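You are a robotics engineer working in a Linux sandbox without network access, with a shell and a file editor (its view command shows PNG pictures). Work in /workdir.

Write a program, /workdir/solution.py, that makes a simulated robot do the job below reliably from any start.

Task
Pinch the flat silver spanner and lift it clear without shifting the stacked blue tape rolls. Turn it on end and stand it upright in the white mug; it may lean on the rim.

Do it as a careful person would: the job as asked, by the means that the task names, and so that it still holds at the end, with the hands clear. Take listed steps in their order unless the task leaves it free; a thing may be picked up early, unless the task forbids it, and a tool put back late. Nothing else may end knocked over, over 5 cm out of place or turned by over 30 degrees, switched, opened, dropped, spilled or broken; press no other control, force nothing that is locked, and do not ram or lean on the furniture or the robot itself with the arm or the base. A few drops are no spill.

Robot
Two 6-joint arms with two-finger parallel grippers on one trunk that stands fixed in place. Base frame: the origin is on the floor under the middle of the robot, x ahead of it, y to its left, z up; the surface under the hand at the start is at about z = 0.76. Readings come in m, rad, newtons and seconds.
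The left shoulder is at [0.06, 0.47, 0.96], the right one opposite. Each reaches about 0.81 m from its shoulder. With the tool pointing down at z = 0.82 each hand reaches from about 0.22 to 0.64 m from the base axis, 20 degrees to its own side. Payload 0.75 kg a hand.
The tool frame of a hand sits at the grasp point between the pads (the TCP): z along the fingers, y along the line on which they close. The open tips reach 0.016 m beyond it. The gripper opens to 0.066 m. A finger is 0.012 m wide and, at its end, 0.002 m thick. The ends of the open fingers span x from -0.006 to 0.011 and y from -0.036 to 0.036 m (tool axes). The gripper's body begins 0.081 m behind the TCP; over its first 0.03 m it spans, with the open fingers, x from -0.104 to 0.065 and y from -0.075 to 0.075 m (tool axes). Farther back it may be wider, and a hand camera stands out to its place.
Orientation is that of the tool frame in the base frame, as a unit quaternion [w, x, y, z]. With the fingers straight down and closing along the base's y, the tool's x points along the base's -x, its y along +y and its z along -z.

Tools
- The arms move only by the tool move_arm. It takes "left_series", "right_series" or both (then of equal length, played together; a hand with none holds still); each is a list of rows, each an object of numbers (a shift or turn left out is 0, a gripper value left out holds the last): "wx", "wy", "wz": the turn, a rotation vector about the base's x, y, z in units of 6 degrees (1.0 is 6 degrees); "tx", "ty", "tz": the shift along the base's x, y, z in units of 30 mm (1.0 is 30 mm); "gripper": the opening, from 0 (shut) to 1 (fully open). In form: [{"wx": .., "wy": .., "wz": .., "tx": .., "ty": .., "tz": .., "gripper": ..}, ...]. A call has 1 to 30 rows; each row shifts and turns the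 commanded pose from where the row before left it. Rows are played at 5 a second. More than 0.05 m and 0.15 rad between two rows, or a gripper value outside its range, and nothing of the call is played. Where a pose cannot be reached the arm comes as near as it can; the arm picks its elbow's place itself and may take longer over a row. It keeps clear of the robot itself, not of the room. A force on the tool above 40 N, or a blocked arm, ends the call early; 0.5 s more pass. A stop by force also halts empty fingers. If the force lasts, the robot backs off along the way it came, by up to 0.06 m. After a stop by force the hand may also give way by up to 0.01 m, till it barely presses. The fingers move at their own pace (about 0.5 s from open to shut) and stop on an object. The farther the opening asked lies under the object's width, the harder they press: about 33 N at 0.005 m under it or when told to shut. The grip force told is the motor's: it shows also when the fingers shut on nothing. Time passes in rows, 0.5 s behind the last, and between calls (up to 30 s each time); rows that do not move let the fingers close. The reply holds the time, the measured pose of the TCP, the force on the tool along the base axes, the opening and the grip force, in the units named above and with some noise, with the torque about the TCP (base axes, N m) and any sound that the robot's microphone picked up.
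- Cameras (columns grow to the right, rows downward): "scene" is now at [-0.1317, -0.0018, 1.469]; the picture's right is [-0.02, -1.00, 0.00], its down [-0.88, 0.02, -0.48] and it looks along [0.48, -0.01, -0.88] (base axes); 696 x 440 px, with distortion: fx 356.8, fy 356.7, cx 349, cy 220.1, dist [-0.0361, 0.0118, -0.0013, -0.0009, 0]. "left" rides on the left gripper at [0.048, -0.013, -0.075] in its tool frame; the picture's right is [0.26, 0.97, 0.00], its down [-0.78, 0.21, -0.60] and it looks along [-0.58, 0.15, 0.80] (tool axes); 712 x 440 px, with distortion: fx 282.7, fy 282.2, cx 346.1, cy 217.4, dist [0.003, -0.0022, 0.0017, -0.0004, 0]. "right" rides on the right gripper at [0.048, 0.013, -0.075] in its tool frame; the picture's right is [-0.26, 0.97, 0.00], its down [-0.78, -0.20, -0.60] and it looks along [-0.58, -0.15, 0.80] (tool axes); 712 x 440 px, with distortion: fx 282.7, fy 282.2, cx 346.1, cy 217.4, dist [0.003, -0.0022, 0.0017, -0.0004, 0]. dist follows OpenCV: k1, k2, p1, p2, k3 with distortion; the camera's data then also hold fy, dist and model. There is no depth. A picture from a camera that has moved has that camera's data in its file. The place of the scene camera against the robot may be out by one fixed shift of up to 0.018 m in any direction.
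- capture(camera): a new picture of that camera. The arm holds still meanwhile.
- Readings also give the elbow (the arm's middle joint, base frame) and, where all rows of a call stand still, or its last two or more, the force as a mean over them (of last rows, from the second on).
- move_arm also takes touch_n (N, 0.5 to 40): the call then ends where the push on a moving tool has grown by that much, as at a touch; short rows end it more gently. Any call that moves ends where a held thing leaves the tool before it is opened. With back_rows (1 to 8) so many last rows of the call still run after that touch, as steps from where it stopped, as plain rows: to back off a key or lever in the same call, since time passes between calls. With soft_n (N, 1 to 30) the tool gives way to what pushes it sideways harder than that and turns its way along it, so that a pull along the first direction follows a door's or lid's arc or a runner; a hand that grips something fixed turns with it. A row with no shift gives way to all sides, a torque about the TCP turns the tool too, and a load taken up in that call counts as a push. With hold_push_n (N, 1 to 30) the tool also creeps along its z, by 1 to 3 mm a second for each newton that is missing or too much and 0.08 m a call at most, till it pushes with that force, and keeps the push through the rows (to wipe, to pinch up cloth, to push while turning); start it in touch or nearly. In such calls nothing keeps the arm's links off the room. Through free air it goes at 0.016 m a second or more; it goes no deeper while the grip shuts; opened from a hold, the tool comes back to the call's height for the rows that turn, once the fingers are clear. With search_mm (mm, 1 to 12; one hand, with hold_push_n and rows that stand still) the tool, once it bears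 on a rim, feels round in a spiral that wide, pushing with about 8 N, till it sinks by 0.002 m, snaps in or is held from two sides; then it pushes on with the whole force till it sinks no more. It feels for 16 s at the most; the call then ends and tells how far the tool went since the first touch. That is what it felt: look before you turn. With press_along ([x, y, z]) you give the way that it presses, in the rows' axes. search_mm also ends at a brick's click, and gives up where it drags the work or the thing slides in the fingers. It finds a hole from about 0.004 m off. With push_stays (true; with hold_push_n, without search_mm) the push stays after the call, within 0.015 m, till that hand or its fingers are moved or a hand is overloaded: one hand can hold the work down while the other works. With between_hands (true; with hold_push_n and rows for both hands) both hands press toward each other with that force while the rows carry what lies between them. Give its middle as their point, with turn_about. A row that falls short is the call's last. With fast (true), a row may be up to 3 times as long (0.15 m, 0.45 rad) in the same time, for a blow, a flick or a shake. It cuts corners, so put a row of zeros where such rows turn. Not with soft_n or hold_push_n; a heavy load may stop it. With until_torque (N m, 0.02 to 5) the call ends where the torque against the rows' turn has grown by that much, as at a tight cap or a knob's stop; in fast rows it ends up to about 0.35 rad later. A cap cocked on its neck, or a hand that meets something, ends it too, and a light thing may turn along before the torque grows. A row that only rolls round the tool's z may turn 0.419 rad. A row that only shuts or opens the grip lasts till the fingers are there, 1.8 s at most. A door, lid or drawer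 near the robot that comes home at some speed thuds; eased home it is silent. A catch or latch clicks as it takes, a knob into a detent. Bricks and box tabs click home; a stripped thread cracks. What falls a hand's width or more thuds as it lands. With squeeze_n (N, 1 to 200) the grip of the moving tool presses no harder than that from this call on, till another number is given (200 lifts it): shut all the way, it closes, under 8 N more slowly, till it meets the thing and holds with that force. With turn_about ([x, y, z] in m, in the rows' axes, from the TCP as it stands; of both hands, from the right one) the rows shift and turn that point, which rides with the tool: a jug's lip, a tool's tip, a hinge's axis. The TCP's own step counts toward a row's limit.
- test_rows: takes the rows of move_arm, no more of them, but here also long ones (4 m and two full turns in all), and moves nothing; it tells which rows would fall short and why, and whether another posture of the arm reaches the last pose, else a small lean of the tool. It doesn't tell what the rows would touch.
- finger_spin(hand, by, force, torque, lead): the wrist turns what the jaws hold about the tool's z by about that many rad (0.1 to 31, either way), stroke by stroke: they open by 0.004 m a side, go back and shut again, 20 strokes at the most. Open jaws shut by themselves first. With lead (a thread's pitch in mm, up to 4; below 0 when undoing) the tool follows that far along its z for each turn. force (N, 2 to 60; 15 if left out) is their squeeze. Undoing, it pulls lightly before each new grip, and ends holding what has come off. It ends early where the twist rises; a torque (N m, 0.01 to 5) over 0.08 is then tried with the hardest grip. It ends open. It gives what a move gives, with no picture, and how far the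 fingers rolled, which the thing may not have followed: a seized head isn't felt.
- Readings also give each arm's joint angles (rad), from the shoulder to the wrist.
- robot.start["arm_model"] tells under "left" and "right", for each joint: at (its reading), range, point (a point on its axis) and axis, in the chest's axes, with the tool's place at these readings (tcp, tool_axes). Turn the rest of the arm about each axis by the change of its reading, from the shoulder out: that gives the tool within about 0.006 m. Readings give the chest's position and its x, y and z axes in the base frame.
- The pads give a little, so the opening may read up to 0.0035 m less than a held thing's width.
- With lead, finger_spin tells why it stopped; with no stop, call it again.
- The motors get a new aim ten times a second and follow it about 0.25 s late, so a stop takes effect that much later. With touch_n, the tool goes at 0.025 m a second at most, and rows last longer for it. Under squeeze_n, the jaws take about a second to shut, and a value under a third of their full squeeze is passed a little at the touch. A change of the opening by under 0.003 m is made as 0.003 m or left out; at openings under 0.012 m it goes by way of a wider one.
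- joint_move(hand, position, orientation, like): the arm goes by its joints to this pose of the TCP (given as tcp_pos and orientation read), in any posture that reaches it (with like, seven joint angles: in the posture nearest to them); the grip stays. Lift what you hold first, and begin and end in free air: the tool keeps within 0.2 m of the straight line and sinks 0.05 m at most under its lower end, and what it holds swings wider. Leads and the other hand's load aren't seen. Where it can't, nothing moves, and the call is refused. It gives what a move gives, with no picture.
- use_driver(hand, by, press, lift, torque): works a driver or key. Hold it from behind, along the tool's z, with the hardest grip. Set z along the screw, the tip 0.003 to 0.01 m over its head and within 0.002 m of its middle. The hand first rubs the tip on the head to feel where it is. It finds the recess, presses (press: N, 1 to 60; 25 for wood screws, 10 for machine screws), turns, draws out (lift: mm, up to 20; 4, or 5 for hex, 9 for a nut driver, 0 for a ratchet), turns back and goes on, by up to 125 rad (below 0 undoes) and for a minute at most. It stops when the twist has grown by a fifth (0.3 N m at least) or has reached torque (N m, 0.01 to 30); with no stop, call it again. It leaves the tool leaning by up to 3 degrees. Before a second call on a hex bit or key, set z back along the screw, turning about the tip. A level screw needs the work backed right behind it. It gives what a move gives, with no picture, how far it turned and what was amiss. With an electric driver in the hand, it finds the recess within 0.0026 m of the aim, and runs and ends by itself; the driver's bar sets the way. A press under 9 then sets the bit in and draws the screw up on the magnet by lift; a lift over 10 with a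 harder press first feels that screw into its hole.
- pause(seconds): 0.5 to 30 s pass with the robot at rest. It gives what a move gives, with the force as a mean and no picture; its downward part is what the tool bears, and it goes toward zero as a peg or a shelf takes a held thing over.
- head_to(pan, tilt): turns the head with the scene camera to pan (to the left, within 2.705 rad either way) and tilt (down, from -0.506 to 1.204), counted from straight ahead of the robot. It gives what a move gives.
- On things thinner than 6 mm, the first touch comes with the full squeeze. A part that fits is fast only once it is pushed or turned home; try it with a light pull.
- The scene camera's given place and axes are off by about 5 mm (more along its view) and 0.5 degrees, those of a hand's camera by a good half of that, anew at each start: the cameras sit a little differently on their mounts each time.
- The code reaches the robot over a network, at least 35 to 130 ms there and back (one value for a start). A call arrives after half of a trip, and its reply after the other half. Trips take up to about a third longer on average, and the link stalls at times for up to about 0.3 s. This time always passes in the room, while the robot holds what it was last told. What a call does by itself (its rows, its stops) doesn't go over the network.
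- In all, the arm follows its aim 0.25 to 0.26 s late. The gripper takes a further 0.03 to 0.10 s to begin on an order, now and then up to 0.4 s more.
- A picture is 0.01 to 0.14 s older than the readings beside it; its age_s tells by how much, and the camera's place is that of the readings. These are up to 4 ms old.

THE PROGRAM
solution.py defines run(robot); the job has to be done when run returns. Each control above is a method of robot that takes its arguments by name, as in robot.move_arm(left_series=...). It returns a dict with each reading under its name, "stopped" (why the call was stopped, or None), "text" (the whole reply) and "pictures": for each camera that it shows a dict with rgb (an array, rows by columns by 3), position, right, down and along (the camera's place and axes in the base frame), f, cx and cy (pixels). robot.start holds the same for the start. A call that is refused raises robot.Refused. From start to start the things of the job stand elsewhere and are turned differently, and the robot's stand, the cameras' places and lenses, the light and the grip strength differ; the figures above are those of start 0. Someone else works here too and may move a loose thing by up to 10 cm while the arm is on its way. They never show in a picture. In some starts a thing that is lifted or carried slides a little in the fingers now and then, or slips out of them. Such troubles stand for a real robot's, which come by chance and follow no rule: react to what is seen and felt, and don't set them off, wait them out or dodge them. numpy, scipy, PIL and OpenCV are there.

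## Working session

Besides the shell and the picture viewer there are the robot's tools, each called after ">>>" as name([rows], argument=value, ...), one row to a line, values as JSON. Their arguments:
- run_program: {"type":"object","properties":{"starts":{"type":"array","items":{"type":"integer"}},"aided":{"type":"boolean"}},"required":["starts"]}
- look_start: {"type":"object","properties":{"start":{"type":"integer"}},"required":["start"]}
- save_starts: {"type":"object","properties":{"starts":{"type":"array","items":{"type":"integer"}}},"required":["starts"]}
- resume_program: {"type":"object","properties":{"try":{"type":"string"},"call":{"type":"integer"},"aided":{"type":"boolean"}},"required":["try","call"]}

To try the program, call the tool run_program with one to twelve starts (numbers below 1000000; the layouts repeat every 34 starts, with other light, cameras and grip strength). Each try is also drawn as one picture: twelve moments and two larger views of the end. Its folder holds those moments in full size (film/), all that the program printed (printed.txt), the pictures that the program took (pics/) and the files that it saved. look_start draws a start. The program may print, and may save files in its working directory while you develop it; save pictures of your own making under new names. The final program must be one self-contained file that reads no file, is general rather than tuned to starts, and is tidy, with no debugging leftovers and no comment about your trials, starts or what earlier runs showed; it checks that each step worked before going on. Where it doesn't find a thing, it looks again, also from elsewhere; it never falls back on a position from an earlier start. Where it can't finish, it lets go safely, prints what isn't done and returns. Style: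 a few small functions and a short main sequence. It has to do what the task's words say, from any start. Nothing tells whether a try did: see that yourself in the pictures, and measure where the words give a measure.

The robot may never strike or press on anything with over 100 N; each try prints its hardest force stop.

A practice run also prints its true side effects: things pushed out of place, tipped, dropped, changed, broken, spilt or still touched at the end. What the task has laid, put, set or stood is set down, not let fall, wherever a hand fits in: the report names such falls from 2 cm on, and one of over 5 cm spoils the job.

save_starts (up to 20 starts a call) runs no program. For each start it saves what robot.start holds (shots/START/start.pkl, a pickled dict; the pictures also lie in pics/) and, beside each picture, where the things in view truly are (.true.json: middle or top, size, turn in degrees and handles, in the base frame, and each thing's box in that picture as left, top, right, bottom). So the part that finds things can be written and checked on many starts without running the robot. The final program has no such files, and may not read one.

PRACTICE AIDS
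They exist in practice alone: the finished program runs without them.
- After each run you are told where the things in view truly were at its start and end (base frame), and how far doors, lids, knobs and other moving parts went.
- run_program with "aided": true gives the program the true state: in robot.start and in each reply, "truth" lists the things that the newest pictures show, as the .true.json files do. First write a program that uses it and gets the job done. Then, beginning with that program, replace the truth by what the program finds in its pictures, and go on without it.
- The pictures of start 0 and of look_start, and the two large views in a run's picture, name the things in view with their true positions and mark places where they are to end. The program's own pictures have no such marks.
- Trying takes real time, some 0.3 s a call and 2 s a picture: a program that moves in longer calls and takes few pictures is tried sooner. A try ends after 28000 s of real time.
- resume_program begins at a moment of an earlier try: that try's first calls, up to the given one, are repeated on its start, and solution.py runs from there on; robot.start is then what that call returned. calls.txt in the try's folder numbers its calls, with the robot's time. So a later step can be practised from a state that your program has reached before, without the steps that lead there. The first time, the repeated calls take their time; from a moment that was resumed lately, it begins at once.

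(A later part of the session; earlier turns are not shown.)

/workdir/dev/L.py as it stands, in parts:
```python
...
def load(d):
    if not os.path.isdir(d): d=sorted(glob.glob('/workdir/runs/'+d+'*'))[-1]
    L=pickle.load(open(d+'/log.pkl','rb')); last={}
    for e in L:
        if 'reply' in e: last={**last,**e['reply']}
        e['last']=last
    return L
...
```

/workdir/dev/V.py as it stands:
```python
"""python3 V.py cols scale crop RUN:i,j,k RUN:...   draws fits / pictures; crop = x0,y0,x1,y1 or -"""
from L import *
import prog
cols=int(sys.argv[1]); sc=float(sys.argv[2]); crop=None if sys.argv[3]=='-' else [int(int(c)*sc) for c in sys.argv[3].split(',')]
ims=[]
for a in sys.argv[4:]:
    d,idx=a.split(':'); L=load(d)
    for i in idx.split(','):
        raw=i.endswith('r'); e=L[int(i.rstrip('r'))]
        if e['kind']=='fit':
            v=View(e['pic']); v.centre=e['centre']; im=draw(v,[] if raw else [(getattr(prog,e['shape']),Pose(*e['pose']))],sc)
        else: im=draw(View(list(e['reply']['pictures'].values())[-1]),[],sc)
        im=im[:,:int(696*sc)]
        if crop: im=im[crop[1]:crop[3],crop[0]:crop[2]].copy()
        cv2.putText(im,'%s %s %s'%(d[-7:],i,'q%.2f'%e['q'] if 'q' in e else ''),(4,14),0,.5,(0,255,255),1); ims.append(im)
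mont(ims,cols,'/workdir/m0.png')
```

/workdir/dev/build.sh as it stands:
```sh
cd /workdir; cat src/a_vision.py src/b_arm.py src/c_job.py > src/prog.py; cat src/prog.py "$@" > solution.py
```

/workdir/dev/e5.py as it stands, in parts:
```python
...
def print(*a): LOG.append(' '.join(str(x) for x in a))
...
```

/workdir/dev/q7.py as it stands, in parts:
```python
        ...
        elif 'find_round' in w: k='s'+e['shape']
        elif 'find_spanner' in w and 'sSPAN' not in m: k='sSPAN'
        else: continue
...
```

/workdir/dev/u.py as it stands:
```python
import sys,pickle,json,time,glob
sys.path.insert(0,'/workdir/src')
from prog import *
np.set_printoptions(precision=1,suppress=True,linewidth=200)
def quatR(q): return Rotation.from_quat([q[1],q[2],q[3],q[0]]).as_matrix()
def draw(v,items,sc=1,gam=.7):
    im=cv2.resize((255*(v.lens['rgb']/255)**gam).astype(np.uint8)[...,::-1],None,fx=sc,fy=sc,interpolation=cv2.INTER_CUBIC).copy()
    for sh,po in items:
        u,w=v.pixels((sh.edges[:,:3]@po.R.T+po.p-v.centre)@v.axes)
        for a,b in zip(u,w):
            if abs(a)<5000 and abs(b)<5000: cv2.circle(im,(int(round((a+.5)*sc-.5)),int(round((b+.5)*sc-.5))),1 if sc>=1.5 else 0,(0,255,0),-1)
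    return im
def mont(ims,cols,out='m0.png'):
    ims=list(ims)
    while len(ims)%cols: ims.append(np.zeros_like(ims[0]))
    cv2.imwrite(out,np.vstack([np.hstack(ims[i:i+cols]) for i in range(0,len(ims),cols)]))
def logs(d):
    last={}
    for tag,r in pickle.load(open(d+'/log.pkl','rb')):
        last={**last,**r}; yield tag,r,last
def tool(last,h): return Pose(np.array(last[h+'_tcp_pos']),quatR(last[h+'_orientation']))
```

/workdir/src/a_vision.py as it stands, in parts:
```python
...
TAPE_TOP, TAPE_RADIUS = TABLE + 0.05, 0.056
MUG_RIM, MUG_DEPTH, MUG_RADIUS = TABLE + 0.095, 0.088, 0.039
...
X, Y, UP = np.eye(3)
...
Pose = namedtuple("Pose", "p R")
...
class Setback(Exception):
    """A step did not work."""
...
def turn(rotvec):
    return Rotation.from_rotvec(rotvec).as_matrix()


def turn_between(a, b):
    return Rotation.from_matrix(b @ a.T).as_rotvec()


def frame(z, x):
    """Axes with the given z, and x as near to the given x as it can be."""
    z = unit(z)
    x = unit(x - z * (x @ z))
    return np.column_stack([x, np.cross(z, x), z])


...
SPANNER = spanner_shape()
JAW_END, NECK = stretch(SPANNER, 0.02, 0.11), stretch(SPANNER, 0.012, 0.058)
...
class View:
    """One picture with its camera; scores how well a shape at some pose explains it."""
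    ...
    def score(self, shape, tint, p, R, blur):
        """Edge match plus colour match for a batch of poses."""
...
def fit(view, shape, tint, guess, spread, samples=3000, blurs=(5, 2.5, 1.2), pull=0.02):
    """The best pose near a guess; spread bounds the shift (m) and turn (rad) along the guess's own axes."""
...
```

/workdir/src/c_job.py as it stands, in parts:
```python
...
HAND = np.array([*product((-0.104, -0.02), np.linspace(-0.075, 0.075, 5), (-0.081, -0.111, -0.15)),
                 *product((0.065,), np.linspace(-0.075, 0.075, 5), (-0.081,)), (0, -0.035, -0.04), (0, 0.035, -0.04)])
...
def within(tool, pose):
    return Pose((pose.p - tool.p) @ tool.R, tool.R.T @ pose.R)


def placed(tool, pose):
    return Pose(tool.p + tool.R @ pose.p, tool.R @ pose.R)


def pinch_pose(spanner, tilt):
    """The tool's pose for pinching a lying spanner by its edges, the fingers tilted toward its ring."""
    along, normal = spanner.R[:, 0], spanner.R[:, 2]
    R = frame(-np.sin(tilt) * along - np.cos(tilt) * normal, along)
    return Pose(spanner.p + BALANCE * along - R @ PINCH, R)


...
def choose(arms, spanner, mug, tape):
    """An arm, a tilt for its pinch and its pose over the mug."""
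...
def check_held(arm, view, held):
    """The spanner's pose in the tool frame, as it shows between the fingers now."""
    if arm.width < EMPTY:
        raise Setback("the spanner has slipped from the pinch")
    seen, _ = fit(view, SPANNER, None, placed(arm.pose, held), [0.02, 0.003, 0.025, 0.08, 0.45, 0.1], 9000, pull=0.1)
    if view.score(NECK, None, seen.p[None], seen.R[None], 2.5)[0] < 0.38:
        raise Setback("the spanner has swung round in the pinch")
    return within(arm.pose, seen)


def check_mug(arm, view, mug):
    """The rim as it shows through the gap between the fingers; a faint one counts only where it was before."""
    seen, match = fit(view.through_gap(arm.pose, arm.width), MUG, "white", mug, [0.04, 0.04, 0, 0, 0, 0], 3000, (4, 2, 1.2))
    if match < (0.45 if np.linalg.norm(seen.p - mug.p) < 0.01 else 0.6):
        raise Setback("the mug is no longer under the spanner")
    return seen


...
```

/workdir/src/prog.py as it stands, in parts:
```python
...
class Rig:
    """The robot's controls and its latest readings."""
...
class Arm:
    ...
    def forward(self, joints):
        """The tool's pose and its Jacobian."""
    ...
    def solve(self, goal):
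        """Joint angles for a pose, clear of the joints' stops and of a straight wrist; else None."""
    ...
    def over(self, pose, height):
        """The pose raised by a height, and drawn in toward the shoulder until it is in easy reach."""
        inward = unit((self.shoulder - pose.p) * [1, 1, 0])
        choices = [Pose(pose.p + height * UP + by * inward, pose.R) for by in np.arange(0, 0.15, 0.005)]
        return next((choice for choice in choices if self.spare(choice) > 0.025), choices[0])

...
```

```bash
cd /workdir/dev; OMP_NUM_THREADS=1 python3 V.py 3 1.3 170,60,530,440 024_start81:75,75r 024_start99:62 024_start88:58,63,63r; OMP_NUM_THREADS=1 python3 L.py 024_start88 55 72 | cut -c1-110;  OMP_NUM_THREADS=1 python3 L.py 024_start81 64 80 | cut -c1-110
```

```text
55 52s move/step r 1 [ 507 -198 1000] w11.8 F [14 11 -1] 
57   fit SPANNER q0.32 [ 506 -197 1004] tool [ 2.6 -0.9 -3.9] axis [ 77   5 -64]
58   fit MUG q0.81 [ 492 -195  861] tool [-111.2   -2.8   83.9] axis 
59 54s move/step r 2 [ 500 -198  989] w11.8 F [-6 -8  0] 
60 54s move/step r 1 [ 503 -196  971] w11.8 F [-12 -12  -4] 
62   fit SPANNER q0.32 [ 504 -194  976] tool [ 4.5 -1.7 -3.4] axis [ 76   6 -65]
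63   fit MUG q0.49 [ 493 -196  861] tool [-81.8  -5.9  73.4] axis 
64 57s move/step r 5 [ 509 -195  924] w11.8 F [0 3 6] 
65 58s move/step r 1 [ 506 -200  915] w11.8 F [3 4 4] 
67   fit SPANNER q0.32 [ 506 -198  924] tool [ 6.2 -1.2 -5.9] axis [ 75   6 -65]
68 60s move/step r 5 [ 503 -199  867] w11.8 F [1 2 5] 
69 60s move/step r 1 [ 502 -199  860] w11.8 F [-11  -9   2] 
71   fit SPANNER q0.34 [ 502 -197  865] tool [ 3.3 -1.5 -3.9] axis [ 80   3 -60]
72 62s feel_down/step r 1 [ 502 -198  859] w11.8 F [-5 -4  6] 
64 68s move/step l 9 [ 521 -113  999] w10.6 F [-9 17  3] 
66   fit SPANNER q0.32 [ 513 -108  988] tool [-13.8  -0.2  -5.6] axis [ 99  -1 -11]
67   fit MUG q0.86 [ 494 -106  857] tool [-143.6    8.1   16.2] axis 
68 70s move/step l 1 [ 515 -119  984] w10.6 F [-10  20   3] 
70   fit SPANNER q0.36 [ 507 -114  972] tool [-14.8  -0.4  -5.5] axis [ 99   0 -10]
71   fit MUG q0.70 [ 495 -102  857] tool [-129.2   -3.2   10.8] axis 
72 72s move/step l 5 [ 508 -116  929] w10.6 F [-11  20   2] 
73 73s move/step l 1 [ 511 -113  926] w10.6 F [-11  19   4] 
75   fit SPANNER q0.34 [ 505 -109  915] tool [-13.3  -0.5  -2.7] axis [100  -1  -6]
76 75s move/step l 5 [ 515 -113  877] w10.6 F [-1 -2  3] 
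77 76s move/step l 1 [ 515 -111  872] w10.6 F [-3  8  4] 
79   fit SPANNER q0.37 [ 505 -105  864] tool [-12.1  -0.9  -7. ] axis [ 99  -1 -10]
80 77s feel_down/step l 1 [ 514 -111  868] w10.6 F [-3  8  4] 
```

View /workdir/m0.png

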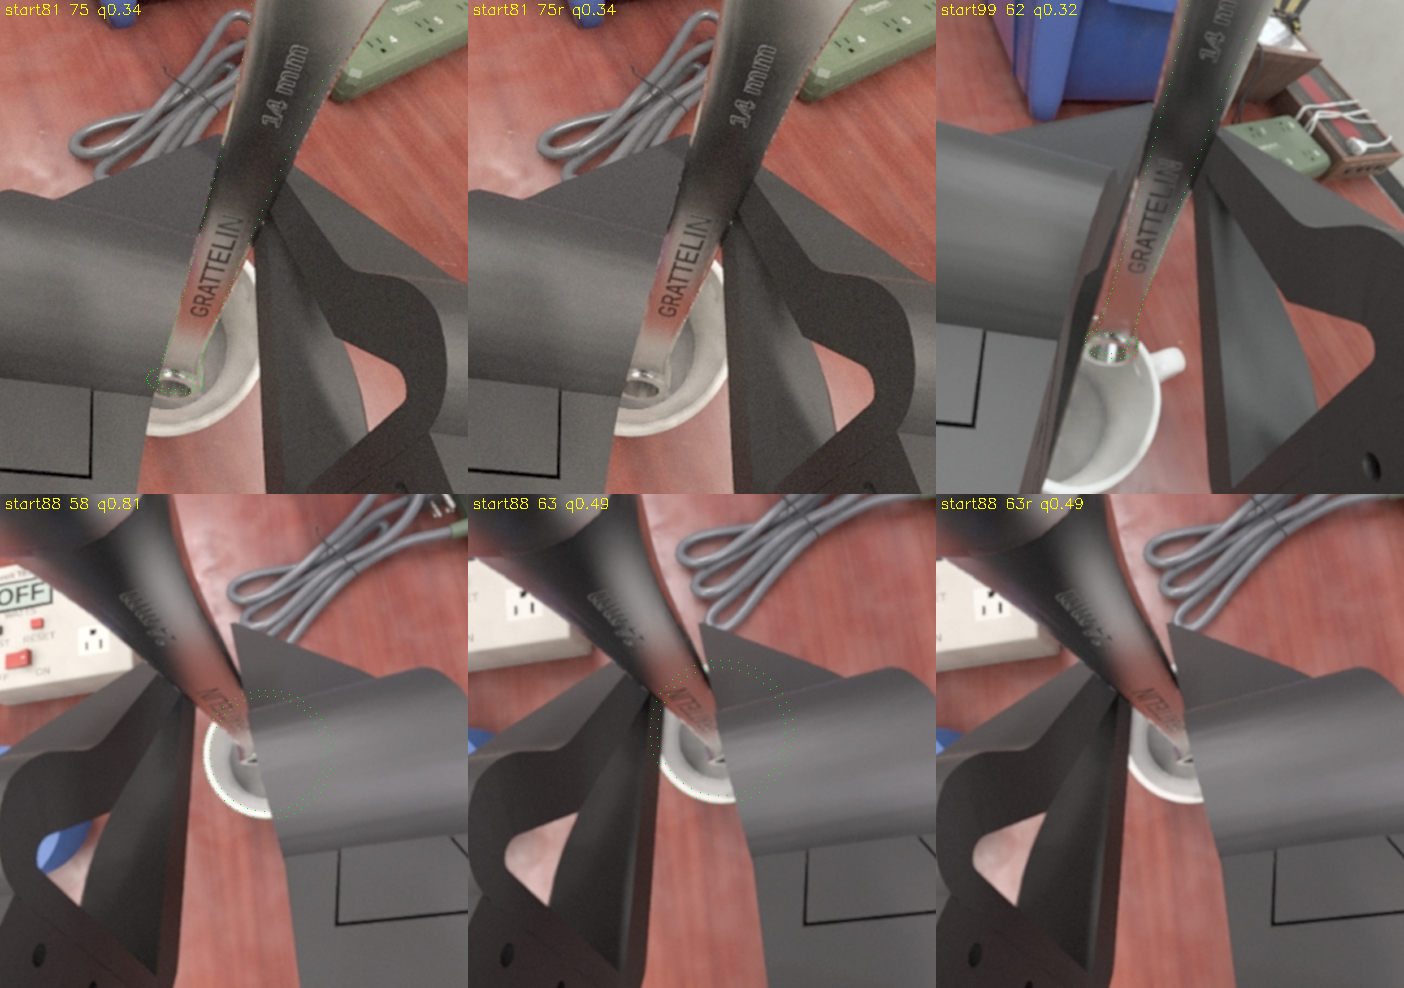

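```bash
cd /workdir; python3 - <<'E'
p='/workdir/src/c_job.py'; s=open(p).read()
old=s[s.index('    seen, _ = fit(view, SPANNER, None, placed(arm.pose, held)'):s.index('def check_mug')]
new='''    before = placed(arm.pose, held)
    now, _ = fit(view, SPANNER, None, before, [0.02, 0.003, 0.025, 0.08, 0.45, 0.1], 9000, pull=0.1)
    for spanner in (now, before):
        if view.score(NECK, None, spanner.p[None], spanner.R[None], 2.5)[0] > 0.38:
            return within(arm.pose, spanner)
    raise Setback("the spanner has swung round in the pinch")


'''
s=s.replace(old,new)
s=s.replace("if match < (0.45 if","if match < (0.35 if")
open(p,'w').write(s)
E
cat dev/e9.py | head -30; cat > dev/e10.py <<'E'

# fault injection: the spanner slips out once during the carry
def _before(rig,control,a,who):
    if control=='move_arm' and 'turn_over_mug' in who and not _DEV.get('done'):
        k=int(abs(rig.robot.start['left_tcp_pos'][0])*1e4)%6
        _DEV['n']=_DEV.get('n',-1)+1
        if _DEV['n']==k:
            _DEV['done']=1; key=[x for x in a if x.endswith('series')][0]
            rig.robot.move_arm(**{key:[{'gripper':0.5},{},{},{'gripper':0},{},{}]}); print('dropped at leg',k)
_DEV['before']=_before
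E
sh dev/build.sh dev/hook.py dev/e10.py
```

```text
_S={'busy':False,'there':False}
def _before(rig,control,a,who):
    if _S['busy']: return
    _S['busy']=True
    r=rig.arms[1]
    if 'straddle' in who and not _S['there']:
        _S['there']=True
        d=np.array([np.cos(64*DEG),np.sin(64*DEG),0]); z=np.cos(36*DEG)*d-np.sin(36*DEG)*UP
        P=Pose(np.array([.325,-.27,.865]),frame(z,-UP))
        r.travel(raised(P,.1)); r.move(P,.008)
    if control=='move_arm' and who.split('/')[-3:-1] in (['stand_in_mug','step'],['stand_in_mug','grip']) or (control=='move_arm' and 'stand_in_mug/move' in who and rig.arms[0].width>.02):
        rig.picture('right')
    _S['busy']=False
_DEV['before']=_before
```

>>> run_program(starts=[1,4,10,17])

```text
start 1: the program ran to its end; ended at 199 s after 143 calls; force stops 0; side effects: none; picture: runs/025_start1/film.png
truly, at the start (base frame, m): 14 mm spanner middle [0.38, 0.12, 0.812], turned -90.0 degrees; mug top [0.4, -0.1, 0.767], turned -90.0 degrees; mug middle [0.4, -0.118, 0.807], turned -90.0 degrees; masking tape middle [0.38, 0.12, 0.797], turned -90.0 degrees; masking tape middle [0.38, 0.12, 0.772], turned -90.0 degrees; test box switch middle [0.509, 0.1, 0.812], turned to -12.0 degrees (shut -12.0, open 12.0); front test outlet middle [0.517, 0.033, 0.801], slid to -0.0 (shut 0.0, open 0.0); black test button middle [0.54, 0.122, 0.812], slid to -0.0 (shut 0.0, open 0.002); red reset button middle [0.54, 0.083, 0.812], slid to -0.0 (shut 0.0, open 0.002); power strip cord middle [0.568, -0.18, 0.772]; twist tie middle [0.578, -0.187, 0.776]; rear test outlet middle [0.571, 0.033, 0.801], slid to -0.0 (shut 0.0, open 0.0); cross screwdriver middle [0.5, 0.32, 0.775], turned -96.0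 degrees; power strip switch middle [0.584, -0.332, 0.8], turned to -12.0 degrees (shut -12.0, open 12.0); steel washer middle [0.58, 0.22, 0.761], turned -33.0 degrees; number 4 strip outlet middle [0.56, -0.368, 0.789], slid to -0.0 (shut 0.0, open 0.0)
truly, at the end (base frame, m): 14 mm spanner middle [0.423, -0.106, 0.844], turned -14.0 degrees; mug top [0.4, -0.1, 0.767], turned -90.0 degrees; cross screwdriver middle [0.5, 0.32, 0.775], turned -96.0 degrees; masking tape middle [0.38, 0.12, 0.797], turned -90.0 degrees; number 4 strip outlet middle [0.56, -0.368, 0.789], slid to -0.0 (shut 0.0, open 0.0); number 5 strip outlet middle [0.571, -0.439, 0.789], slid to -0.0 (shut 0.0, open 0.0); masking tape middle [0.38, 0.12, 0.772], turned -90.0 degrees; power strip switch middle [0.584, -0.332, 0.8], turned to -12.0 degrees (shut -12.0, open 12.0); mug middle [0.4, -0.118, 0.807], turned -90.0 degrees; number 6 strip outlet middle [0.581, -0.51, 0.789], slid to -0.0 (shut 0.0, open 0.0); marker pen middle [0.58, 0.45, 0.769], turned -10.0 degrees; power strip middle [0.599, -0.432, 0.779], turned -82.0 degrees; hour button middle [0.554, -0.595, 0.786], slid to -0.0 (shut 0.0, open 0.002)
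truly, parts that move: test box switch turns from -12 (shut) to 12 (open) degrees: -12 at the start, -12 to -12 on the way, -12 at the end; front test outlet slides from 0 (shut) to 0 (open) mm: -0 at the start, -0 to -0 on the way, -0 at the end; black test button slides from 0 (shut) to 2 (open) mm: -0 at the start, -0 to -0 on the way, -0 at the end; red reset button slides from 0 (shut) to 2 (open) mm: -0 at the start, -0 to -0 on the way, -0 at the end; rear test outlet slides from 0 (shut) to 0 (open) mm: -0 at the start, -0 to -0 on the way, -0 at the end; power strip switch turns from -12 (shut) to 12 (open) degrees: -12 at the start, -12 to -12 on the way, -12 at the end; number 4 strip outlet slides from 0 (shut) to 0 (open) mm: -0 at the start, -0 to -0 on the way, -0 at the end; number 5 strip outlet slides from 0 (shut) to 0 (open) mm: -0 at the start, -0 to -0 on the way, -0 at the end
dropped at leg 4
Setback: the spanner has slipped from the pinch.
Setback: the fingers did not get round the spanner.
Done: the spanner stands in the mug.

start 4: the program ran to its end; ended at 182 s after 105 calls; force stops 0; side effects: none; picture: runs/025_start4/film.png
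truly, at the start (base frame, m): 14 mm spanner middle [0.38, 0.12, 0.812], turned -90.0 degrees; mug top [0.4, -0.1, 0.767], turned -90.0 degrees; masking tape middle [0.38, 0.12, 0.797], turned -90.0 degrees; masking tape middle [0.38, 0.12, 0.772], turned -90.0 degrees; test box switch middle [0.509, 0.1, 0.812], turned to -12.0 degrees (shut -12.0, open 12.0); black test button middle [0.54, 0.122, 0.812], slid to -0.0 (shut 0.0, open 0.002); cross screwdriver middle [0.5, 0.32, 0.775], turned -96.0 degrees; mug middle [0.4, -0.118, 0.807], turned -90.0 degrees; front test outlet middle [0.517, 0.033, 0.801], slid to -0.0 (shut 0.0, open 0.0); steel washer middle [0.58, 0.22, 0.761], turned -33.0 degrees; rear test outlet middle [0.571, 0.033, 0.801], slid to -0.0 (shut 0.0, open 0.0); steel nut middle [0.6, 0.29, 0.764], turned -59.0 degrees; steel nut middle [0.625, 0.25, 0.764], turned -33.0 degrees; steel washer middle [0.635, 0.32, 0.761], turned -81.0 degrees; marker pen middle [0.58, 0.45, 0.769], turned -10.0 degrees; power strip cord middle [0.568, -0.18, 0.772]
truly, at the end (base frame, m): 14 mm spanner middle [0.442, -0.062, 0.764], turned 100.0 degrees; mug top [0.4, -0.1, 0.767], turned -90.0 degrees; cross screwdriver middle [0.5, 0.32, 0.775], turned -96.0 degrees; number 4 strip outlet middle [0.56, -0.368, 0.788], slid to -0.0 (shut 0.0, open 0.0); masking tape middle [0.38, 0.121, 0.797], turned -90.0 degrees; number 5 strip outlet middle [0.571, -0.439, 0.788], slid to -0.0 (shut 0.0, open 0.0); power strip switch middle [0.584, -0.332, 0.8], turned to -12.0 degrees (shut -12.0, open 12.0); mug middle [0.4, -0.118, 0.807], turned -90.0 degrees; masking tape middle [0.38, 0.12, 0.772], turned -90.0 degrees; number 6 strip outlet middle [0.581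, -0.51, 0.788], slid to -0.0 (shut 0.0, open 0.0); marker pen middle [0.58, 0.45, 0.769], turned -10.0 degrees; power strip middle [0.599, -0.432, 0.779], turned -82.0 degrees; hour button middle [0.554, -0.595, 0.786], slid to -0.0 (shut 0.0, open 0.002)
truly, parts that move: test box switch turns from -12 (shut) to 12 (open) degrees: -12 at the start, -12 to -12 on the way, -12 at the end; black test button slides from 0 (shut) to 2 (open) mm: -0 at the start, -0 to -0 on the way, -0 at the end; front test outlet slides from 0 (shut) to 0 (open) mm: -0 at the start, -0 to -0 on the way, -0 at the end; rear test outlet slides from 0 (shut) to 0 (open) mm: -0 at the start, -0 to -0 on the way, -0 at the end; power strip switch turns from -12 (shut) to 12 (open) degrees: -12 at the start, -12 to -12 on the way, -12 at the end; number 4 strip outlet slides from 0 (shut) to 0 (open) mm: -0 at the start, -0 to -0 on the way, -0 at the end; number 5 strip outlet slides from 0 (shut) to 0 (open) mm: -0 at the start, -0 to -0 on the way, -0 at the end; number 1 strip outlet slides from 0 (shut) to 0 (open) mm: -0 at the start, -0 to -0 on the way, -0 at the end
dropped at leg 5
Setback: the spanner has slipped from the pinch.
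Setback: no camera shows the spanner together with the mug and the tape.
Setback: no camera shows the spanner together with the mug and the tape.
Setback: no camera shows the spanner together with the mug and the tape.
Setback: no camera shows the spanner together with the mug and the tape.
Setback: no camera shows the spanner together with the mug and the tape.
Not done: the spanner is not seen standing in the mug.

start 10: the program ran to its end; ended at 196 s after 135 calls; force stops 3, the hardest at 40 N; side effects: spare spanner was dropped, not set down; picture: runs/025_start10/film.png
truly, at the start (base frame, m): 14 mm spanner middle [0.38, 0.02, 0.812], turned -90.0 degrees; mug top [0.4, -0.2, 0.767], turned -90.0 degrees; mug middle [0.4, -0.218, 0.807], turned -90.0 degrees; masking tape middle [0.38, 0.02, 0.797], turned -90.0 degrees; masking tape middle [0.38, 0.02, 0.772], turned -90.0 degrees; test box switch middle [0.509, 0.0, 0.812], turned to -12.0 degrees (shut -12.0, open 12.0); black test button middle [0.54, 0.022, 0.812], slid to -0.0 (shut 0.0, open 0.002); power strip cord middle [0.568, -0.28, 0.772]; twist tie middle [0.578, -0.287, 0.776]; red reset button middle [0.54, -0.017, 0.812], slid to -0.0 (shut 0.0, open 0.002); power strip switch middle [0.585, -0.432, 0.8], turned to -12.0 degrees (shut -12.0, open 12.0); front test outlet middle [0.517, -0.067, 0.801], slid to -0.0 (shut 0.0, open 0.0); number 4 strip outlet middle [0.56, -0.468, 0.789], slid to -0.0 (shut 0.0, open 0.0); cross screwdriver middle [0.5, 0.22, 0.775], turned -96.0 degrees; power strip plug middle [0.615, -0.39, 0.776], turned 104.0 degrees; rear test outlet middle [0.571, -0.067, 0.801], slid to -0.0 (shut 0.0, open 0.0)
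truly, at the end (base frame, m): 14 mm spanner middle [0.465, -0.066, 0.764], turned -96.0 degrees; mug top [0.4, -0.2, 0.767], turned -90.0 degrees; mug middle [0.4, -0.218, 0.807], turned -90.0 degrees; number 4 strip outlet middle [0.56, -0.468, 0.789], slid to -0.0 (shut 0.0, open 0.0); power strip switch middle [0.585, -0.432, 0.8], turned to -12.0 degrees (shut -12.0, open 12.0); cross screwdriver middle [0.5, 0.22, 0.775], turned -96.0 degrees; number 5 strip outlet middle [0.571, -0.539, 0.789], slid to -0.0 (shut 0.0, open 0.0); power strip cord middle [0.568, -0.28, 0.772]; twist tie middle [0.578, -0.287, 0.776]; marker pen middle [0.58, 0.35, 0.769], turned -10.0 degrees
truly, parts that move: test box switch turns from -12 (shut) to 12 (open) degrees: -12 at the start, -12 to -12 on the way, -12 at the end; black test button slides from 0 (shut) to 2 (open) mm: -0 at the start, -0 to -0 on the way, -0 at the end; red reset button slides from 0 (shut) to 2 (open) mm: -0 at the start, -0 to -0 on the way, -0 at the end; power strip switch turns from -12 (shut) to 12 (open) degrees: -12 at the start, -12 to -12 on the way, -12 at the end; front test outlet slides from 0 (shut) to 0 (open) mm: -0 at the start, -0 to -0 on the way, -0 at the end; number 4 strip outlet slides from 0 (shut) to 0 (open) mm: -0 at the start, -0 to -0 on the way, -0 at the end; rear test outlet slides from 0 (shut) to 0 (open) mm: -0 at the start, -0 to -0 on the way, -0 at the end; number 1 strip outlet slides from 0 (shut) to 0 (open) mm: -0 at the start, -0 to -0 on the way, -0 at the end
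dropped at leg 2
Setback: the spanner has slipped from the pinch.
Setback: the right arm was stopped: stopped in row 2 (right hand): the force on the tool passed its limit at 40 N (the readings are from after the stop); the commanded pose is now the measured one.
Setback: the right arm was stopped: stopped in row 1 (right hand): the force on the tool passed its limit at 40 N (the readings are from after the stop); the commanded pose is now the measured one.
Setback: the fingers did not get round the spanner.
Setback: the right arm was stopped: stopped in row 5 (right hand): the force on the tool passed its limit at 40 N (the readings are from after the stop); the commanded pose is now the measured one.
Not done: the spanner is not seen standing in the mug.

start 17: the program ran to its end; ended at 156 s after 111 calls; force stops 0; side effects: none; picture: runs/025_start17/film.png
truly, at the start (base frame, m): 14 mm spanner middle [0.43, 0.17, 0.812], turned -90.0 degrees; mug top [0.45, -0.05, 0.767], turned -90.0 degrees; masking tape middle [0.43, 0.17, 0.797], turned -90.0 degrees; masking tape middle [0.43, 0.17, 0.772], turned -90.0 degrees; test box switch middle [0.559, 0.15, 0.812], turned to -12.0 degrees (shut -12.0, open 12.0); cross screwdriver middle [0.55, 0.37, 0.775], turned -96.0 degrees; mug middle [0.45, -0.068, 0.807], turned -90.0 degrees; front test outlet middle [0.567, 0.083, 0.801], slid to -0.0 (shut 0.0, open 0.0); steel washer middle [0.63, 0.27, 0.761], turned -33.0 degrees; steel nut middle [0.65, 0.34, 0.764], turned -59.0 degrees; rear test outlet middle [0.621, 0.083, 0.801], slid to -0.0 (shut 0.0, open 0.0); steel nut middle [0.675, 0.3, 0.764], turned -33.0 degrees; steel washer middle [0.685, 0.37, 0.761], turned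 -81.0 degrees; marker pen middle [0.63, 0.5, 0.769], turned -10.0 degrees
truly, at the end (base frame, m): 14 mm spanner middle [0.474, -0.053, 0.844], turned -11.0 degrees; mug top [0.45, -0.05, 0.767], turned -90.0 degrees; masking tape middle [0.405, 0.201, 0.797], turned -89.0 degrees; masking tape middle [0.426, 0.178, 0.772], turned -90.0 degrees; cross screwdriver middle [0.55, 0.37, 0.775], turned -96.0 degrees
truly, parts that move: test box switch turns from -12 (shut) to 12 (open) degrees: -12 at the start, -12 to -12 on the way, -12 at the end; front test outlet slides from 0 (shut) to 0 (open) mm: -0 at the start, -0 to -0 on the way, -0 at the end; rear test outlet slides from 0 (shut) to 0 (open) mm: -0 at the start, -0 to -0 on the way, -0 at the end; number 4 strip outlet slides from 0 (shut) to 0 (open) mm: -0 at the start, -0 to -0 on the way, -0 at the end; power strip switch turns from -12 (shut) to 12 (open) degrees: -12 at the start, -12 to -12 on the way, -12 at the end; number 1 strip outlet slides from 0 (shut) to 0 (open) mm: -0 at the start, -0 to -0 on the way, -0 at the end; number 5 strip outlet slides from 0 (shut) to 0 (open) mm: -0 at the start, -0 to -0 on the way, -0 at the end; red reset button slides from 0 (shut) to 2 (open) mm: -0 at the start, -0 to -0 on the way, -0 at the end
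dropped at leg 5
Setback: the spanner has slipped from the pinch.
Done: the spanner stands in the mug.
```

```bash
cd /workdir/dev; cat > q9.py <<'E'
"""survey pictures after the first: python3 q9.py RUN..."""
from L import *
ims=[]
for d in sys.argv[1:]:
    L=load(d); n=0; idx=[i for i,e in enumerate(L) if e['kind']=='fit' and 'find_spanner' in e['who'] and e['shape']=='SPANNER']
    for a,b in list(zip(idx[::2],idx[1::2]))[1:2]:
        e=L[b]; v=View(e['pic']); v.centre=e['centre']
        im=draw(v,[],2.2)[int(120*2.2):int(290*2.2),int(230*2.2):int(500*2.2)].copy()
        cv2.putText(im,'%s %d tape%.2f table%.2f'%(d[-7:],b,L[a]['q'],e['q']),(4,14),0,.5,(0,255,255),1); ims.append(im)
        print(d,b,(e['pose'][0]*1000).round(),e['pose'][1][:,0]*100)
mont(ims,2,'/workdir/m0.png')
E
OMP_NUM_THREADS=1 python3 q9.py 025_start1/../../runs/025_start1 025_start4 025_start10 025_start17 2>&1 | tail -5
```

```text
025_start1/../../runs/025_start1 75 [511.  33. 765.] [-61.   79.3   0. ]
025_start4 73 [437. -57. 765.] [-18.5  98.3   0. ]
025_start10 68 [452. -75. 765.] [-10.3 -99.5   0. ]
025_start17 75 [511.  33. 765.] [-61.   79.3   0. ]
```

```bash
cd /workdir/dev; sed -i "s|if not os.path.isdir(d): d=sorted(glob.glob('/workdir/runs/'+d+'\*'))\[-1\]|if not os.path.isdir(d): d=sorted(glob.glob('/workdir/runs/'+d+'*'))[0]|" L.py; OMP_NUM_THREADS=1 python3 q9.py 025_start1 025_start4 025_start10 025_start17 2>&1 | tail -5
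```

```text
025_start1 74 [462.  15. 765.] [ -0.5 100.    0. ]
025_start4 73 [437. -57. 765.] [-18.5  98.3   0. ]
025_start10 68 [452. -75. 765.] [-10.3 -99.5   0. ]
025_start17 75 [511.  33. 765.] [-61.   79.3   0. ]
```

View /workdir/m0.png

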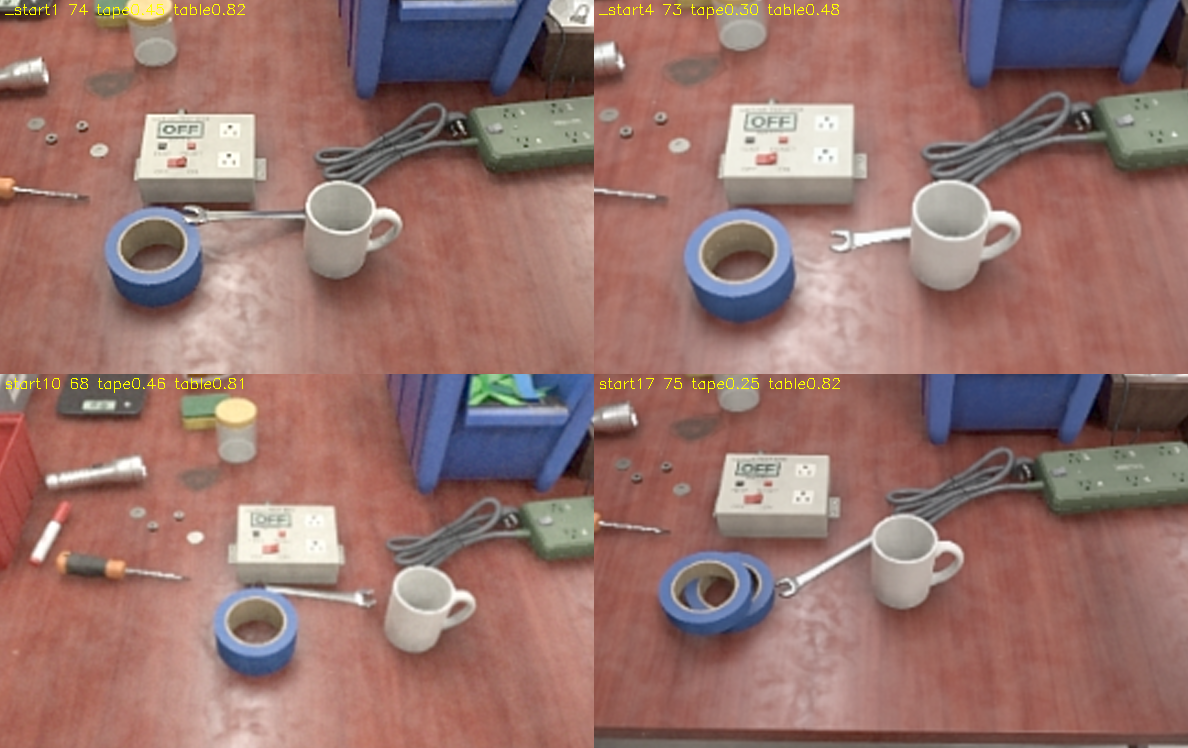

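```bash
cd /workdir/dev; OMP_NUM_THREADS=1 python3 L.py 025_start10 68 260 | grep -v -e FINGERS -e TAPE -e JAW | cut -c1-100 | awk '!/move\/step/ || /stopped/ || /\[ ?4[0-9][0-9] +-?[0-9]+ +[78][0-9][0-9]\]/' | head -70
```

```text
68   fit SPANNER q0.81 [452 -75 765] tool [-179.8  333.9  296.7] axis [   8 -100    2]
75   fit MUG q1.01 [ 398 -187  863] tool [-117.6  -24.2   47.8] axis 
81   fit SPANNER q1.03 [467 -67 771] tool [-46.7 -13.5 153.4] axis [ 97   7 -24]
82 84s straddle/grip r 3 [ 445 -146  910] w27.0 F [-16 -11  -2] 
83 86s move/step r 10 [466 -80 827] w27.0 F [-15 -15   2] 
85   fit SPANNER q1.01 [464 -62 767] tool [-3.3  5.8 62.2] axis [ 98   0 -22]
86 88s move/step r 3 [466 -69 815] w25.5 F [-3 -6 22] 
87 89s move/step r 2 [463 -64 808] w24.8 F [-5 -5 36] 
88 90s move/step r 2 [452 -66 784] w25.2 F [-14  -4  20] 
90   fit SPANNER q0.97 [464 -63 764] tool [  0.4 -11.1  20.9] axis [ 98   1 -22]
91 91s move/step r 2 [452 -66 784] w25.2 F [ 0 15 16] 
92 92s move/step r 2 [452 -66 785] w24.8 F [-12  12  10] 
93 93s move/step r 2 [452 -67 785] w24.4 F [-26   5   6] 
95   fit SPANNER q0.97 [464 -62 763] tool [ -0.8 -11.4  22.4] axis [ 97   1 -23]
96 95s move/step r 2 [453 -67 785] w24.1 F [-26  10   5] 
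97 96s move/step r 2 [451 -66 785] w26.3 F [0 0 1] stopped in row 2 (right hand): the force on the t
98 98s rise/step r 5 [449 -70 816] w23.3 F [ 0 -1 -9] 
104 107s park/grip r 3 [ 257 -403 1061] w65.9 F [6 3 6] 
107   fit MUG q1.00 [ 390 -210  855] tool [-131.9  194.4  205.2] axis 
108   fit SPANNER q0.45 [408 -31 812] tool [-148.9  373.9  247.5] axis [-14 -99   0]
109   fit SPANNER q0.81 [451 -76 765] tool [-192.3  329.5  294.7] axis [ 10 -99   0]
116   fit MUG q1.01 [ 398 -187  864] tool [-117.1  -25.7   46.7] axis 
122   fit SPANNER q1.03 [467 -65 768] tool [-48.  -14.6 156.1] axis [ 97   6 -23]
123 128s straddle/grip r 3 [ 444 -146  908] w27.0 F [-13  -9  -2] 
124 130s move/step r 10 [466 -80 824] w27.0 F [-16 -14   3] 
126   fit SPANNER q1.04 [463 -64 767] tool [-1.8  5.1 59.3] axis [ 97   1 -23]
127 132s move/step r 3 [466 -68 816] w25.2 F [-2 -5 23] 
128 133s move/step r 2 [454 -66 789] w25.9 F [-4  2 11] 
129 134s move/step r 1 [453 -68 788] w25.9 F [-6  5  8] 
131   fit SPANNER q1.02 [463 -63 764] tool [-0.3 -9.2 24.6] axis [ 98   0 -22]
132 135s move/step r 1 [454 -69 788] w25.2 F [-4 12  9] 
133 135s move/step r 1 [454 -69 788] w24.1 F [-5 15 10] 
134 136s move/step r 1 [454 -69 788] w23.7 F [-9 16  8] 
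136   fit SPANNER q1.04 [464 -63 763] tool [-0.8 -8.3 25.4] axis [ 97   1 -24]
137 137s move/step r 1 [455 -69 788] w22.9 F [-13  16   8] 
138 138s move/step r 1 [455 -69 788] w22.9 F [-23  10   4] 
139 139s move/step r 1 [453 -68 788] w25.9 F [0 2 3] stopped in row 1 (right hand): the force on the
140 141s rise/step r 5 [451 -73 818] w22.6 F [-1 -2 -9] 
146 151s park/grip r 3 [ 257 -403 1061] w65.5 F [3 0 5] 
149   fit MUG q1.00 [ 390 -210  855] tool [-131.1  194.5  205.9] axis 
150   fit SPANNER q0.47 [409 -16 812] tool [-147.7  389.3  248.5] axis [12 99  0]
151   fit SPANNER q0.80 [451 -75 765] tool [-190.6  330.   295.7] axis [ 10 -99   0]
158   fit MUG q1.00 [ 399 -187  863] tool [-117.1  -25.1   47.9] axis 
164   fit SPANNER q1.04 [467 -66 770] tool [-46.8 -11.9 153.5] axis [ 97   6 -24]
165 171s straddle/grip r 3 [ 445 -145  908] w26.6 F [-14 -10  -2] 
166 173s move/step r 9 [464 -81 827] w26.6 F [-14 -14   3] 
168   fit SPANNER q1.01 [463 -64 768] tool [-3.1  3.9 61.3] axis [ 98   1 -22]
169 175s move/step r 3 [465 -69 813] w25.2 F [ 0 -1 18] 
170 176s move/step r 2 [463 -67 808] w25.2 F [-6 -5 25] 
171 177s move/step r 2 [453 -68 786] w25.2 F [-9 -2 16] 
173   fit SPANNER q1.00 [463 -64 765] tool [-0.3 -8.9 21.4] axis [ 98   1 -21]
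174 178s move/step r 1 [453 -69 784] w25.2 F [ 4 16 13] 
175 179s move/step r 2 [452 -70 784] w24.8 F [ 1 20  7] 
176 180s move/step r 2 [453 -72 784] w24.4 F [-8 14  3] 
178   fit SPANNER q0.96 [463 -67 765] tool [-1.6 -9.4 20.3] axis [ 97   2 -23]
179 181s move/step r 2 [453 -73 785] w24.1 F [-1 25 -1] 
180 182s move/step r 2 [453 -74 785] w23.7 F [-1 28 -6] 
181 183s move/step r 1 [454 -74 785] w23.7 F [-7 27 -8] 
183   fit SPANNER q0.96 [464 -64 764] tool [-5.4 -9.3 23.5] axis [ 97   1 -23]
184 185s rise/step r 5 [465 -92 813] w24.1 F [-13  11 -18] 
185 186s move/step r 10 [ 488 -110  842] w26.6 F [5 4 4] stopped in row 5 (right hand): the force on
191 196s park/grip r 3 [ 257 -404 1060] w65.5 F [7 3 6] 
194   fit MUG q1.00 [ 390 -210  855] tool [-131.3  196.1  203.7] axis 
195   fit SPANNER q0.46 [408 -30 812] tool [-147.6  376.2  245.6] axis [-14 -99   1]
196   fit SPANNER q0.83 [452 -77 765] tool [-191.5  330.5  292.7] axis [  10 -100    1]
```

```bash
cd /workdir/dev; OMP_NUM_THREADS=1 python3 L.py 025_start1 75 190 | grep -v -e FINGERS -e TAPE -e JAW | cut -c1-100 | awk '!/move\/step/ || /stopped/ || /\[ ?4[0-9][0-9] +-?[0-9]+ +[78][0-9][0-9]\]/' | head -60
```

```text
81   fit MUG q1.10 [ 397 -105  862] tool [-124.1   13.3   41.8] axis 
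86   fit SPANNER q1.06 [442  -4 777] tool [-62.8 -19.7 144.4] axis [ 87 -21 -44]
87 100s straddle/grip l 3 [460  89 905] w27.0 F [ 7 -7 -4] 
88 102s move/step l 10 [441   7 856] w27.0 F [-16  21  -1] 
89 103s move/step l 2 [440   8 839] w27.0 F [-1  2  4] 
91   fit SPANNER q1.07 [444  -4 783] tool [-13.3   0.3  55.4] axis [ 97   0 -24]
92 105s move/step l 3 [439   5 809] w27.0 F [ 4 -7  2] 
93 105s move/step l 1 [441   4 816] w27.0 F [-10  10   2] 
94 106s move/step l 1 [439   9 797] w27.0 F [ 11 -14  -3] 
96   fit SPANNER q0.96 [441  -4 784] tool [-13.2  -0.4  12.5] axis [ 97   0 -24]
97 108s move/step l 2 [441  10 810] w27.0 F [-1  3 -5] 
98 109s move/step l 1 [441   8 822] w27.0 F [-1  1 -2] 
99 109s move/step l 1 [439   6 819] w27.0 F [0 0 0] 
101   fit SPANNER q1.04 [443  -5 784] tool [-12.7   0.9  34.9] axis [ 97   0 -23]
102 111s move/step l 2 [439   4 803] w27.0 F [ 5 -7  2] 
104   fit SPANNER q1.01 [442  -5 781] tool [-9.4  1.  21.3] axis [ 97   1 -23]
105 112s move/step l 1 [435   9 777] w27.0 F [ 21 -26  -7] 
107   fit SPANNER q0.91 [441  -4 786] tool [-13.9   1.9  -9.7] axis [ 97  -1 -24]
108 113s move/step l 3 [442   2 824] w27.0 F [-6  8  1] 
110   fit SPANNER q1.05 [443  -4 785] tool [-5.5 -1.  39.1] axis [ 96  -1 -27]
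111 115s rise/step l 5 [440   5 830] w27.0 F [-1  2 -4] 
116 123s park/grip l 3 [ 256  402 1062] w66.0 F [ 5 -2  5] 
119   fit MUG q1.11 [400 -90 855] tool [-135.1 -493.4  209.2] axis 
120   fit SPANNER q0.45 [419  91 812] tool [-157.1 -311.8  251.6] axis [  7 100   0]
121   fit SPANNER q0.81 [462  15 765] tool [-198.4 -388.9  299. ] axis [ -1 100   0]
128   fit MUG q1.08 [ 397 -105  862] tool [-124.2   16.5   42.6] axis 
133   fit SPANNER q1.06 [443  -6 775] tool [-64.  -21.5 143.9] axis [ 87 -21 -44]
134 143s straddle/grip l 3 [462  87 903] w27.0 F [ 18 -16  -1] 
135 146s move/step l 10 [440   5 855] w27.0 F [-6  8  2] 
136 147s move/step l 2 [440   5 844] w27.0 F [-2  3  2] 
137 148s move/step l 1 [438   4 841] w27.0 F [-4  3  4] 
139   fit SPANNER q1.12 [445  -5 781] tool [-11.4   3.5  60.5] axis [ 97   0 -23]
140 149s move/step l 3 [440   7 795] w27.0 F [ 12 -14  -2] 
141 150s move/step l 2 [440   7 800] w27.0 F [ 19 -24  -5] 
142 151s move/step l 1 [443   3 818] w27.0 F [-6  6 -4] 
144   fit SPANNER q1.02 [443  -5 783] tool [-8.1 -2.1 34.5] axis [ 97   0 -26]
145 152s move/step l 2 [443   4 805] w27.0 F [ 14 -17  -1] 
147   fit SPANNER q0.96 [442  -4 785] tool [-8.  -3.2 20.5] axis [ 96   1 -27]
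148 153s move/step l 1 [443   5 815] w27.0 F [-11  15   2] 
150   fit SPANNER q1.00 [443  -5 784] tool [-9.8 -2.8 31.2] axis [ 97   0 -25]
151 154s move/step l 2 [439   6 795] w27.0 F [  9 -11   0] 
153   fit SPANNER q0.98 [441  -4 785] tool [-11.   -0.4   9.1] axis [ 97   0 -26]
154 155s feel_down/step l 1 [439   7 793] w27.0 F [-12  17   1] 
155 156s feel_down/step l 1 [440   5 796] w27.0 F [ 3 -3  4] 
156 157s feel_down/step l 1 [440   6 791] w27.0 F [ 3 -4  3] 
157 158s feel_down/step l 1 [440   5 790] w27.0 F [ 5 -5  4] 
158 158s feel_down/step l 1 [439   6 782] w27.0 F [ 9 -9  2] 
160   fit SPANNER q0.92 [441  -5 786] tool [-11.7  -0.5  -3.4] axis [ 97   0 -25]
161 160s pinch_and_lift/grip l 3 [439   5 785] w10.5 F [ 5 -5  4] 
162 162s pinch_and_lift/step l 5 [438   6 827] w10.5 F [-3  5  2] 
164   fit SPANNER q0.58 [441  -2 832] tool [-9.2  0.8 -4.8] axis [ 96   1 -29]
165 163s rise/step l 5 [435  10 829] w10.5 F [ 0  1 -5] 
171   fit SPANNER q0.44 [ 417 -115  988] tool [-10.3   0.   -2.9] axis [ 96   2 -27]
172   fit MUG q0.82 [ 397 -105  862] tool [-131.5   -0.6   38.2] axis 
176   fit SPANNER q0.48 [ 396 -102  930] tool [-10.2  -0.2  -3.6] axis [ 96   0 -29]
178 178s move/step l 2 [ 402 -109  878] w10.5 F [-3  4  5] 
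180   fit SPANNER q0.53 [ 395 -104  873] tool [-9.3 -0.6 -5.3] axis [ 96   1 -29]
181 179s feel_down/step l 1 [ 403 -108  872] w10.5 F [-7 16  5] 
182 180s feel_down/step l 1 [ 403 -108  870] w10.5 F [-4  9  5] 
183 180s feel_down/step l 1 [ 403 -108  868] w10.5 F [-3  8  4] 
```

```bash
cd /workdir/dev; cat > t26.py <<'E'
from u import *
class R: start=pickle.load(open('/workdir/shots/0/start.pkl','rb'))
rig=Rig(R)
def dist(pts,top,r):
    o=pts-top; h=np.maximum(np.linalg.norm(o[:,:2],axis=1)-r,0); v=np.maximum(o[:,2],0); return np.hypot(h,v).min()
for c in [(.38,.12),(.43,.12),(.38,.07),(.48,.12),(.48,.02),(.38,.22),(.38,.17),(.43,.17),(.38,.02),(.43,.07)]:
    sp=Pose(np.r_[c,.812],frame(UP,-Y)); rim=Pose(np.r_[np.add(c,[.02,-.22]),MUG_RIM],np.eye(3))
    arm,tilt,entry=choose(rig.arms,sp,rim,sp); T=pinch_pose(sp,tilt); held=within(T,sp)
    A=arm.over(T,.94-T.p[2]); B=arm.over(entry,.015); s,e=arm.solve(A),arm.solve(B); out=''
    for bow in (0,.1):
        n=int(abs(e-s).max()/.75)+2; W=[]
        for part in np.linspace(0,1,n):
            P=arm.forward(s+part*(e-s))[0]; W.append(arm.over(Pose(P.p-bow*np.sin(np.pi*part)*X,P.R),0))
        dm=dt=9; wr=[]; xs=[]
        for a,b in zip(W,W[1:]):
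            for t in np.linspace(0,1,6):
                P=Pose(a.p+t*(b.p-a.p),turn(t*turn_between(a.R,b.R))@a.R); S=placed(P,held)
                pts=np.r_[P.p+HAND@P.R.T,S.p+np.linspace(-.092,.092,9)[:,None]*S.R[:,0]]
                dm=min(dm,dist(pts,rim.p,MUG_RADIUS)); dt=min(dt,dist(pts,sp.p,TAPE_RADIUS)); q=arm.solve(P); wr.append(np.nan if q is None else q[4])
        out+=' | bow %.2f mug %.0f tape %.0f wrist %.2f-%.2f dx %s'%(bow,dm*1e3,dt*1e3,np.min(wr),np.max(wr),[int(1e3*(w.p[0]-c[0])) for w in W])
    print(c,arm.name[0],out)
E
OMP_NUM_THREADS=1 python3 t26.py
```

```text
(0.38, 0.12) l  | bow 0.00 mug 38 tape 117 wrist 0.74-1.64 dx [0, 25, 46, 61, 67, 62, 45] | bow 0.10 mug 38 tape 125 wrist 0.74-1.64 dx [0, -24, -39, -38, -19, 12, 45]
(0.43, 0.12) l  | bow 0.00 mug 38 tape 115 wrist 0.61-1.73 dx [-3, 18, 37, 53, 62, 64, 58, 43] | bow 0.10 mug 38 tape 124 wrist 0.61-1.73 dx [-3, -25, -40, -44, -34, -13, 15, 43]
(0.38, 0.07) l  | bow 0.00 mug 38 tape 109 wrist 0.55-1.74 dx [-9, 16, 39, 56, 66, 66, 56, 35] | bow 0.10 mug 38 tape 122 wrist 0.55-1.74 dx [-9, -26, -38, -40, -30, -11, 13, 35]
(0.48, 0.12) l  | bow 0.00 mug 40 tape 93 wrist 0.49-1.62 dx [-15, 22, 55, 76, 82, 69, 37] | bow 0.10 mug 40 tape 106 wrist 0.49-1.62 dx [-15, -27, -31, -23, -4, 19, 37]
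(0.48, 0.02) r  | bow 0.00 mug 33 tape 74 wrist 0.73-1.12 dx [0, 31, 34] | bow 0.10 mug 34 tape 89 wrist 0.73-1.10 dx [0, -68, 34]
(0.38, 0.22) l  | bow 0.00 mug 39 tape 118 wrist 0.66-1.45 dx [0, 27, 51, 67, 73, 66, 46] | bow 0.10 mug 39 tape 126 wrist 0.66-1.45 dx [0, -22, -35, -32, -13, 16, 46]
(0.38, 0.17) l  | bow 0.00 mug 39 tape 117 wrist 0.69-1.53 dx [0, 27, 49, 65, 71, 64, 45] | bow 0.10 mug 39 tape 126 wrist 0.69-1.53 dx [0, -22, -36, -34, -15, 14, 45]
(0.43, 0.17) l  | bow 0.00 mug 38 tape 117 wrist 0.72-1.61 dx [0, 25, 46, 61, 67, 63, 46] | bow 0.10 mug 38 tape 126 wrist 0.72-1.61 dx [0, -24, -40, -38, -18, 13, 46]
(0.38, 0.02) r  | bow 0.00 mug 39 tape 94 wrist 0.69-1.31 dx [0, 52, 72, 48] | bow 0.10 mug 39 tape 97 wrist 0.69-1.31 dx [0, -34, -13, 48]
(0.43, 0.07) r  | bow 0.00 mug 34 tape 79 wrist 0.73-1.06 dx [0, 31, 34] | bow 0.10 mug 35 tape 94 wrist 0.73-1.04 dx [0, -68, 34]
```

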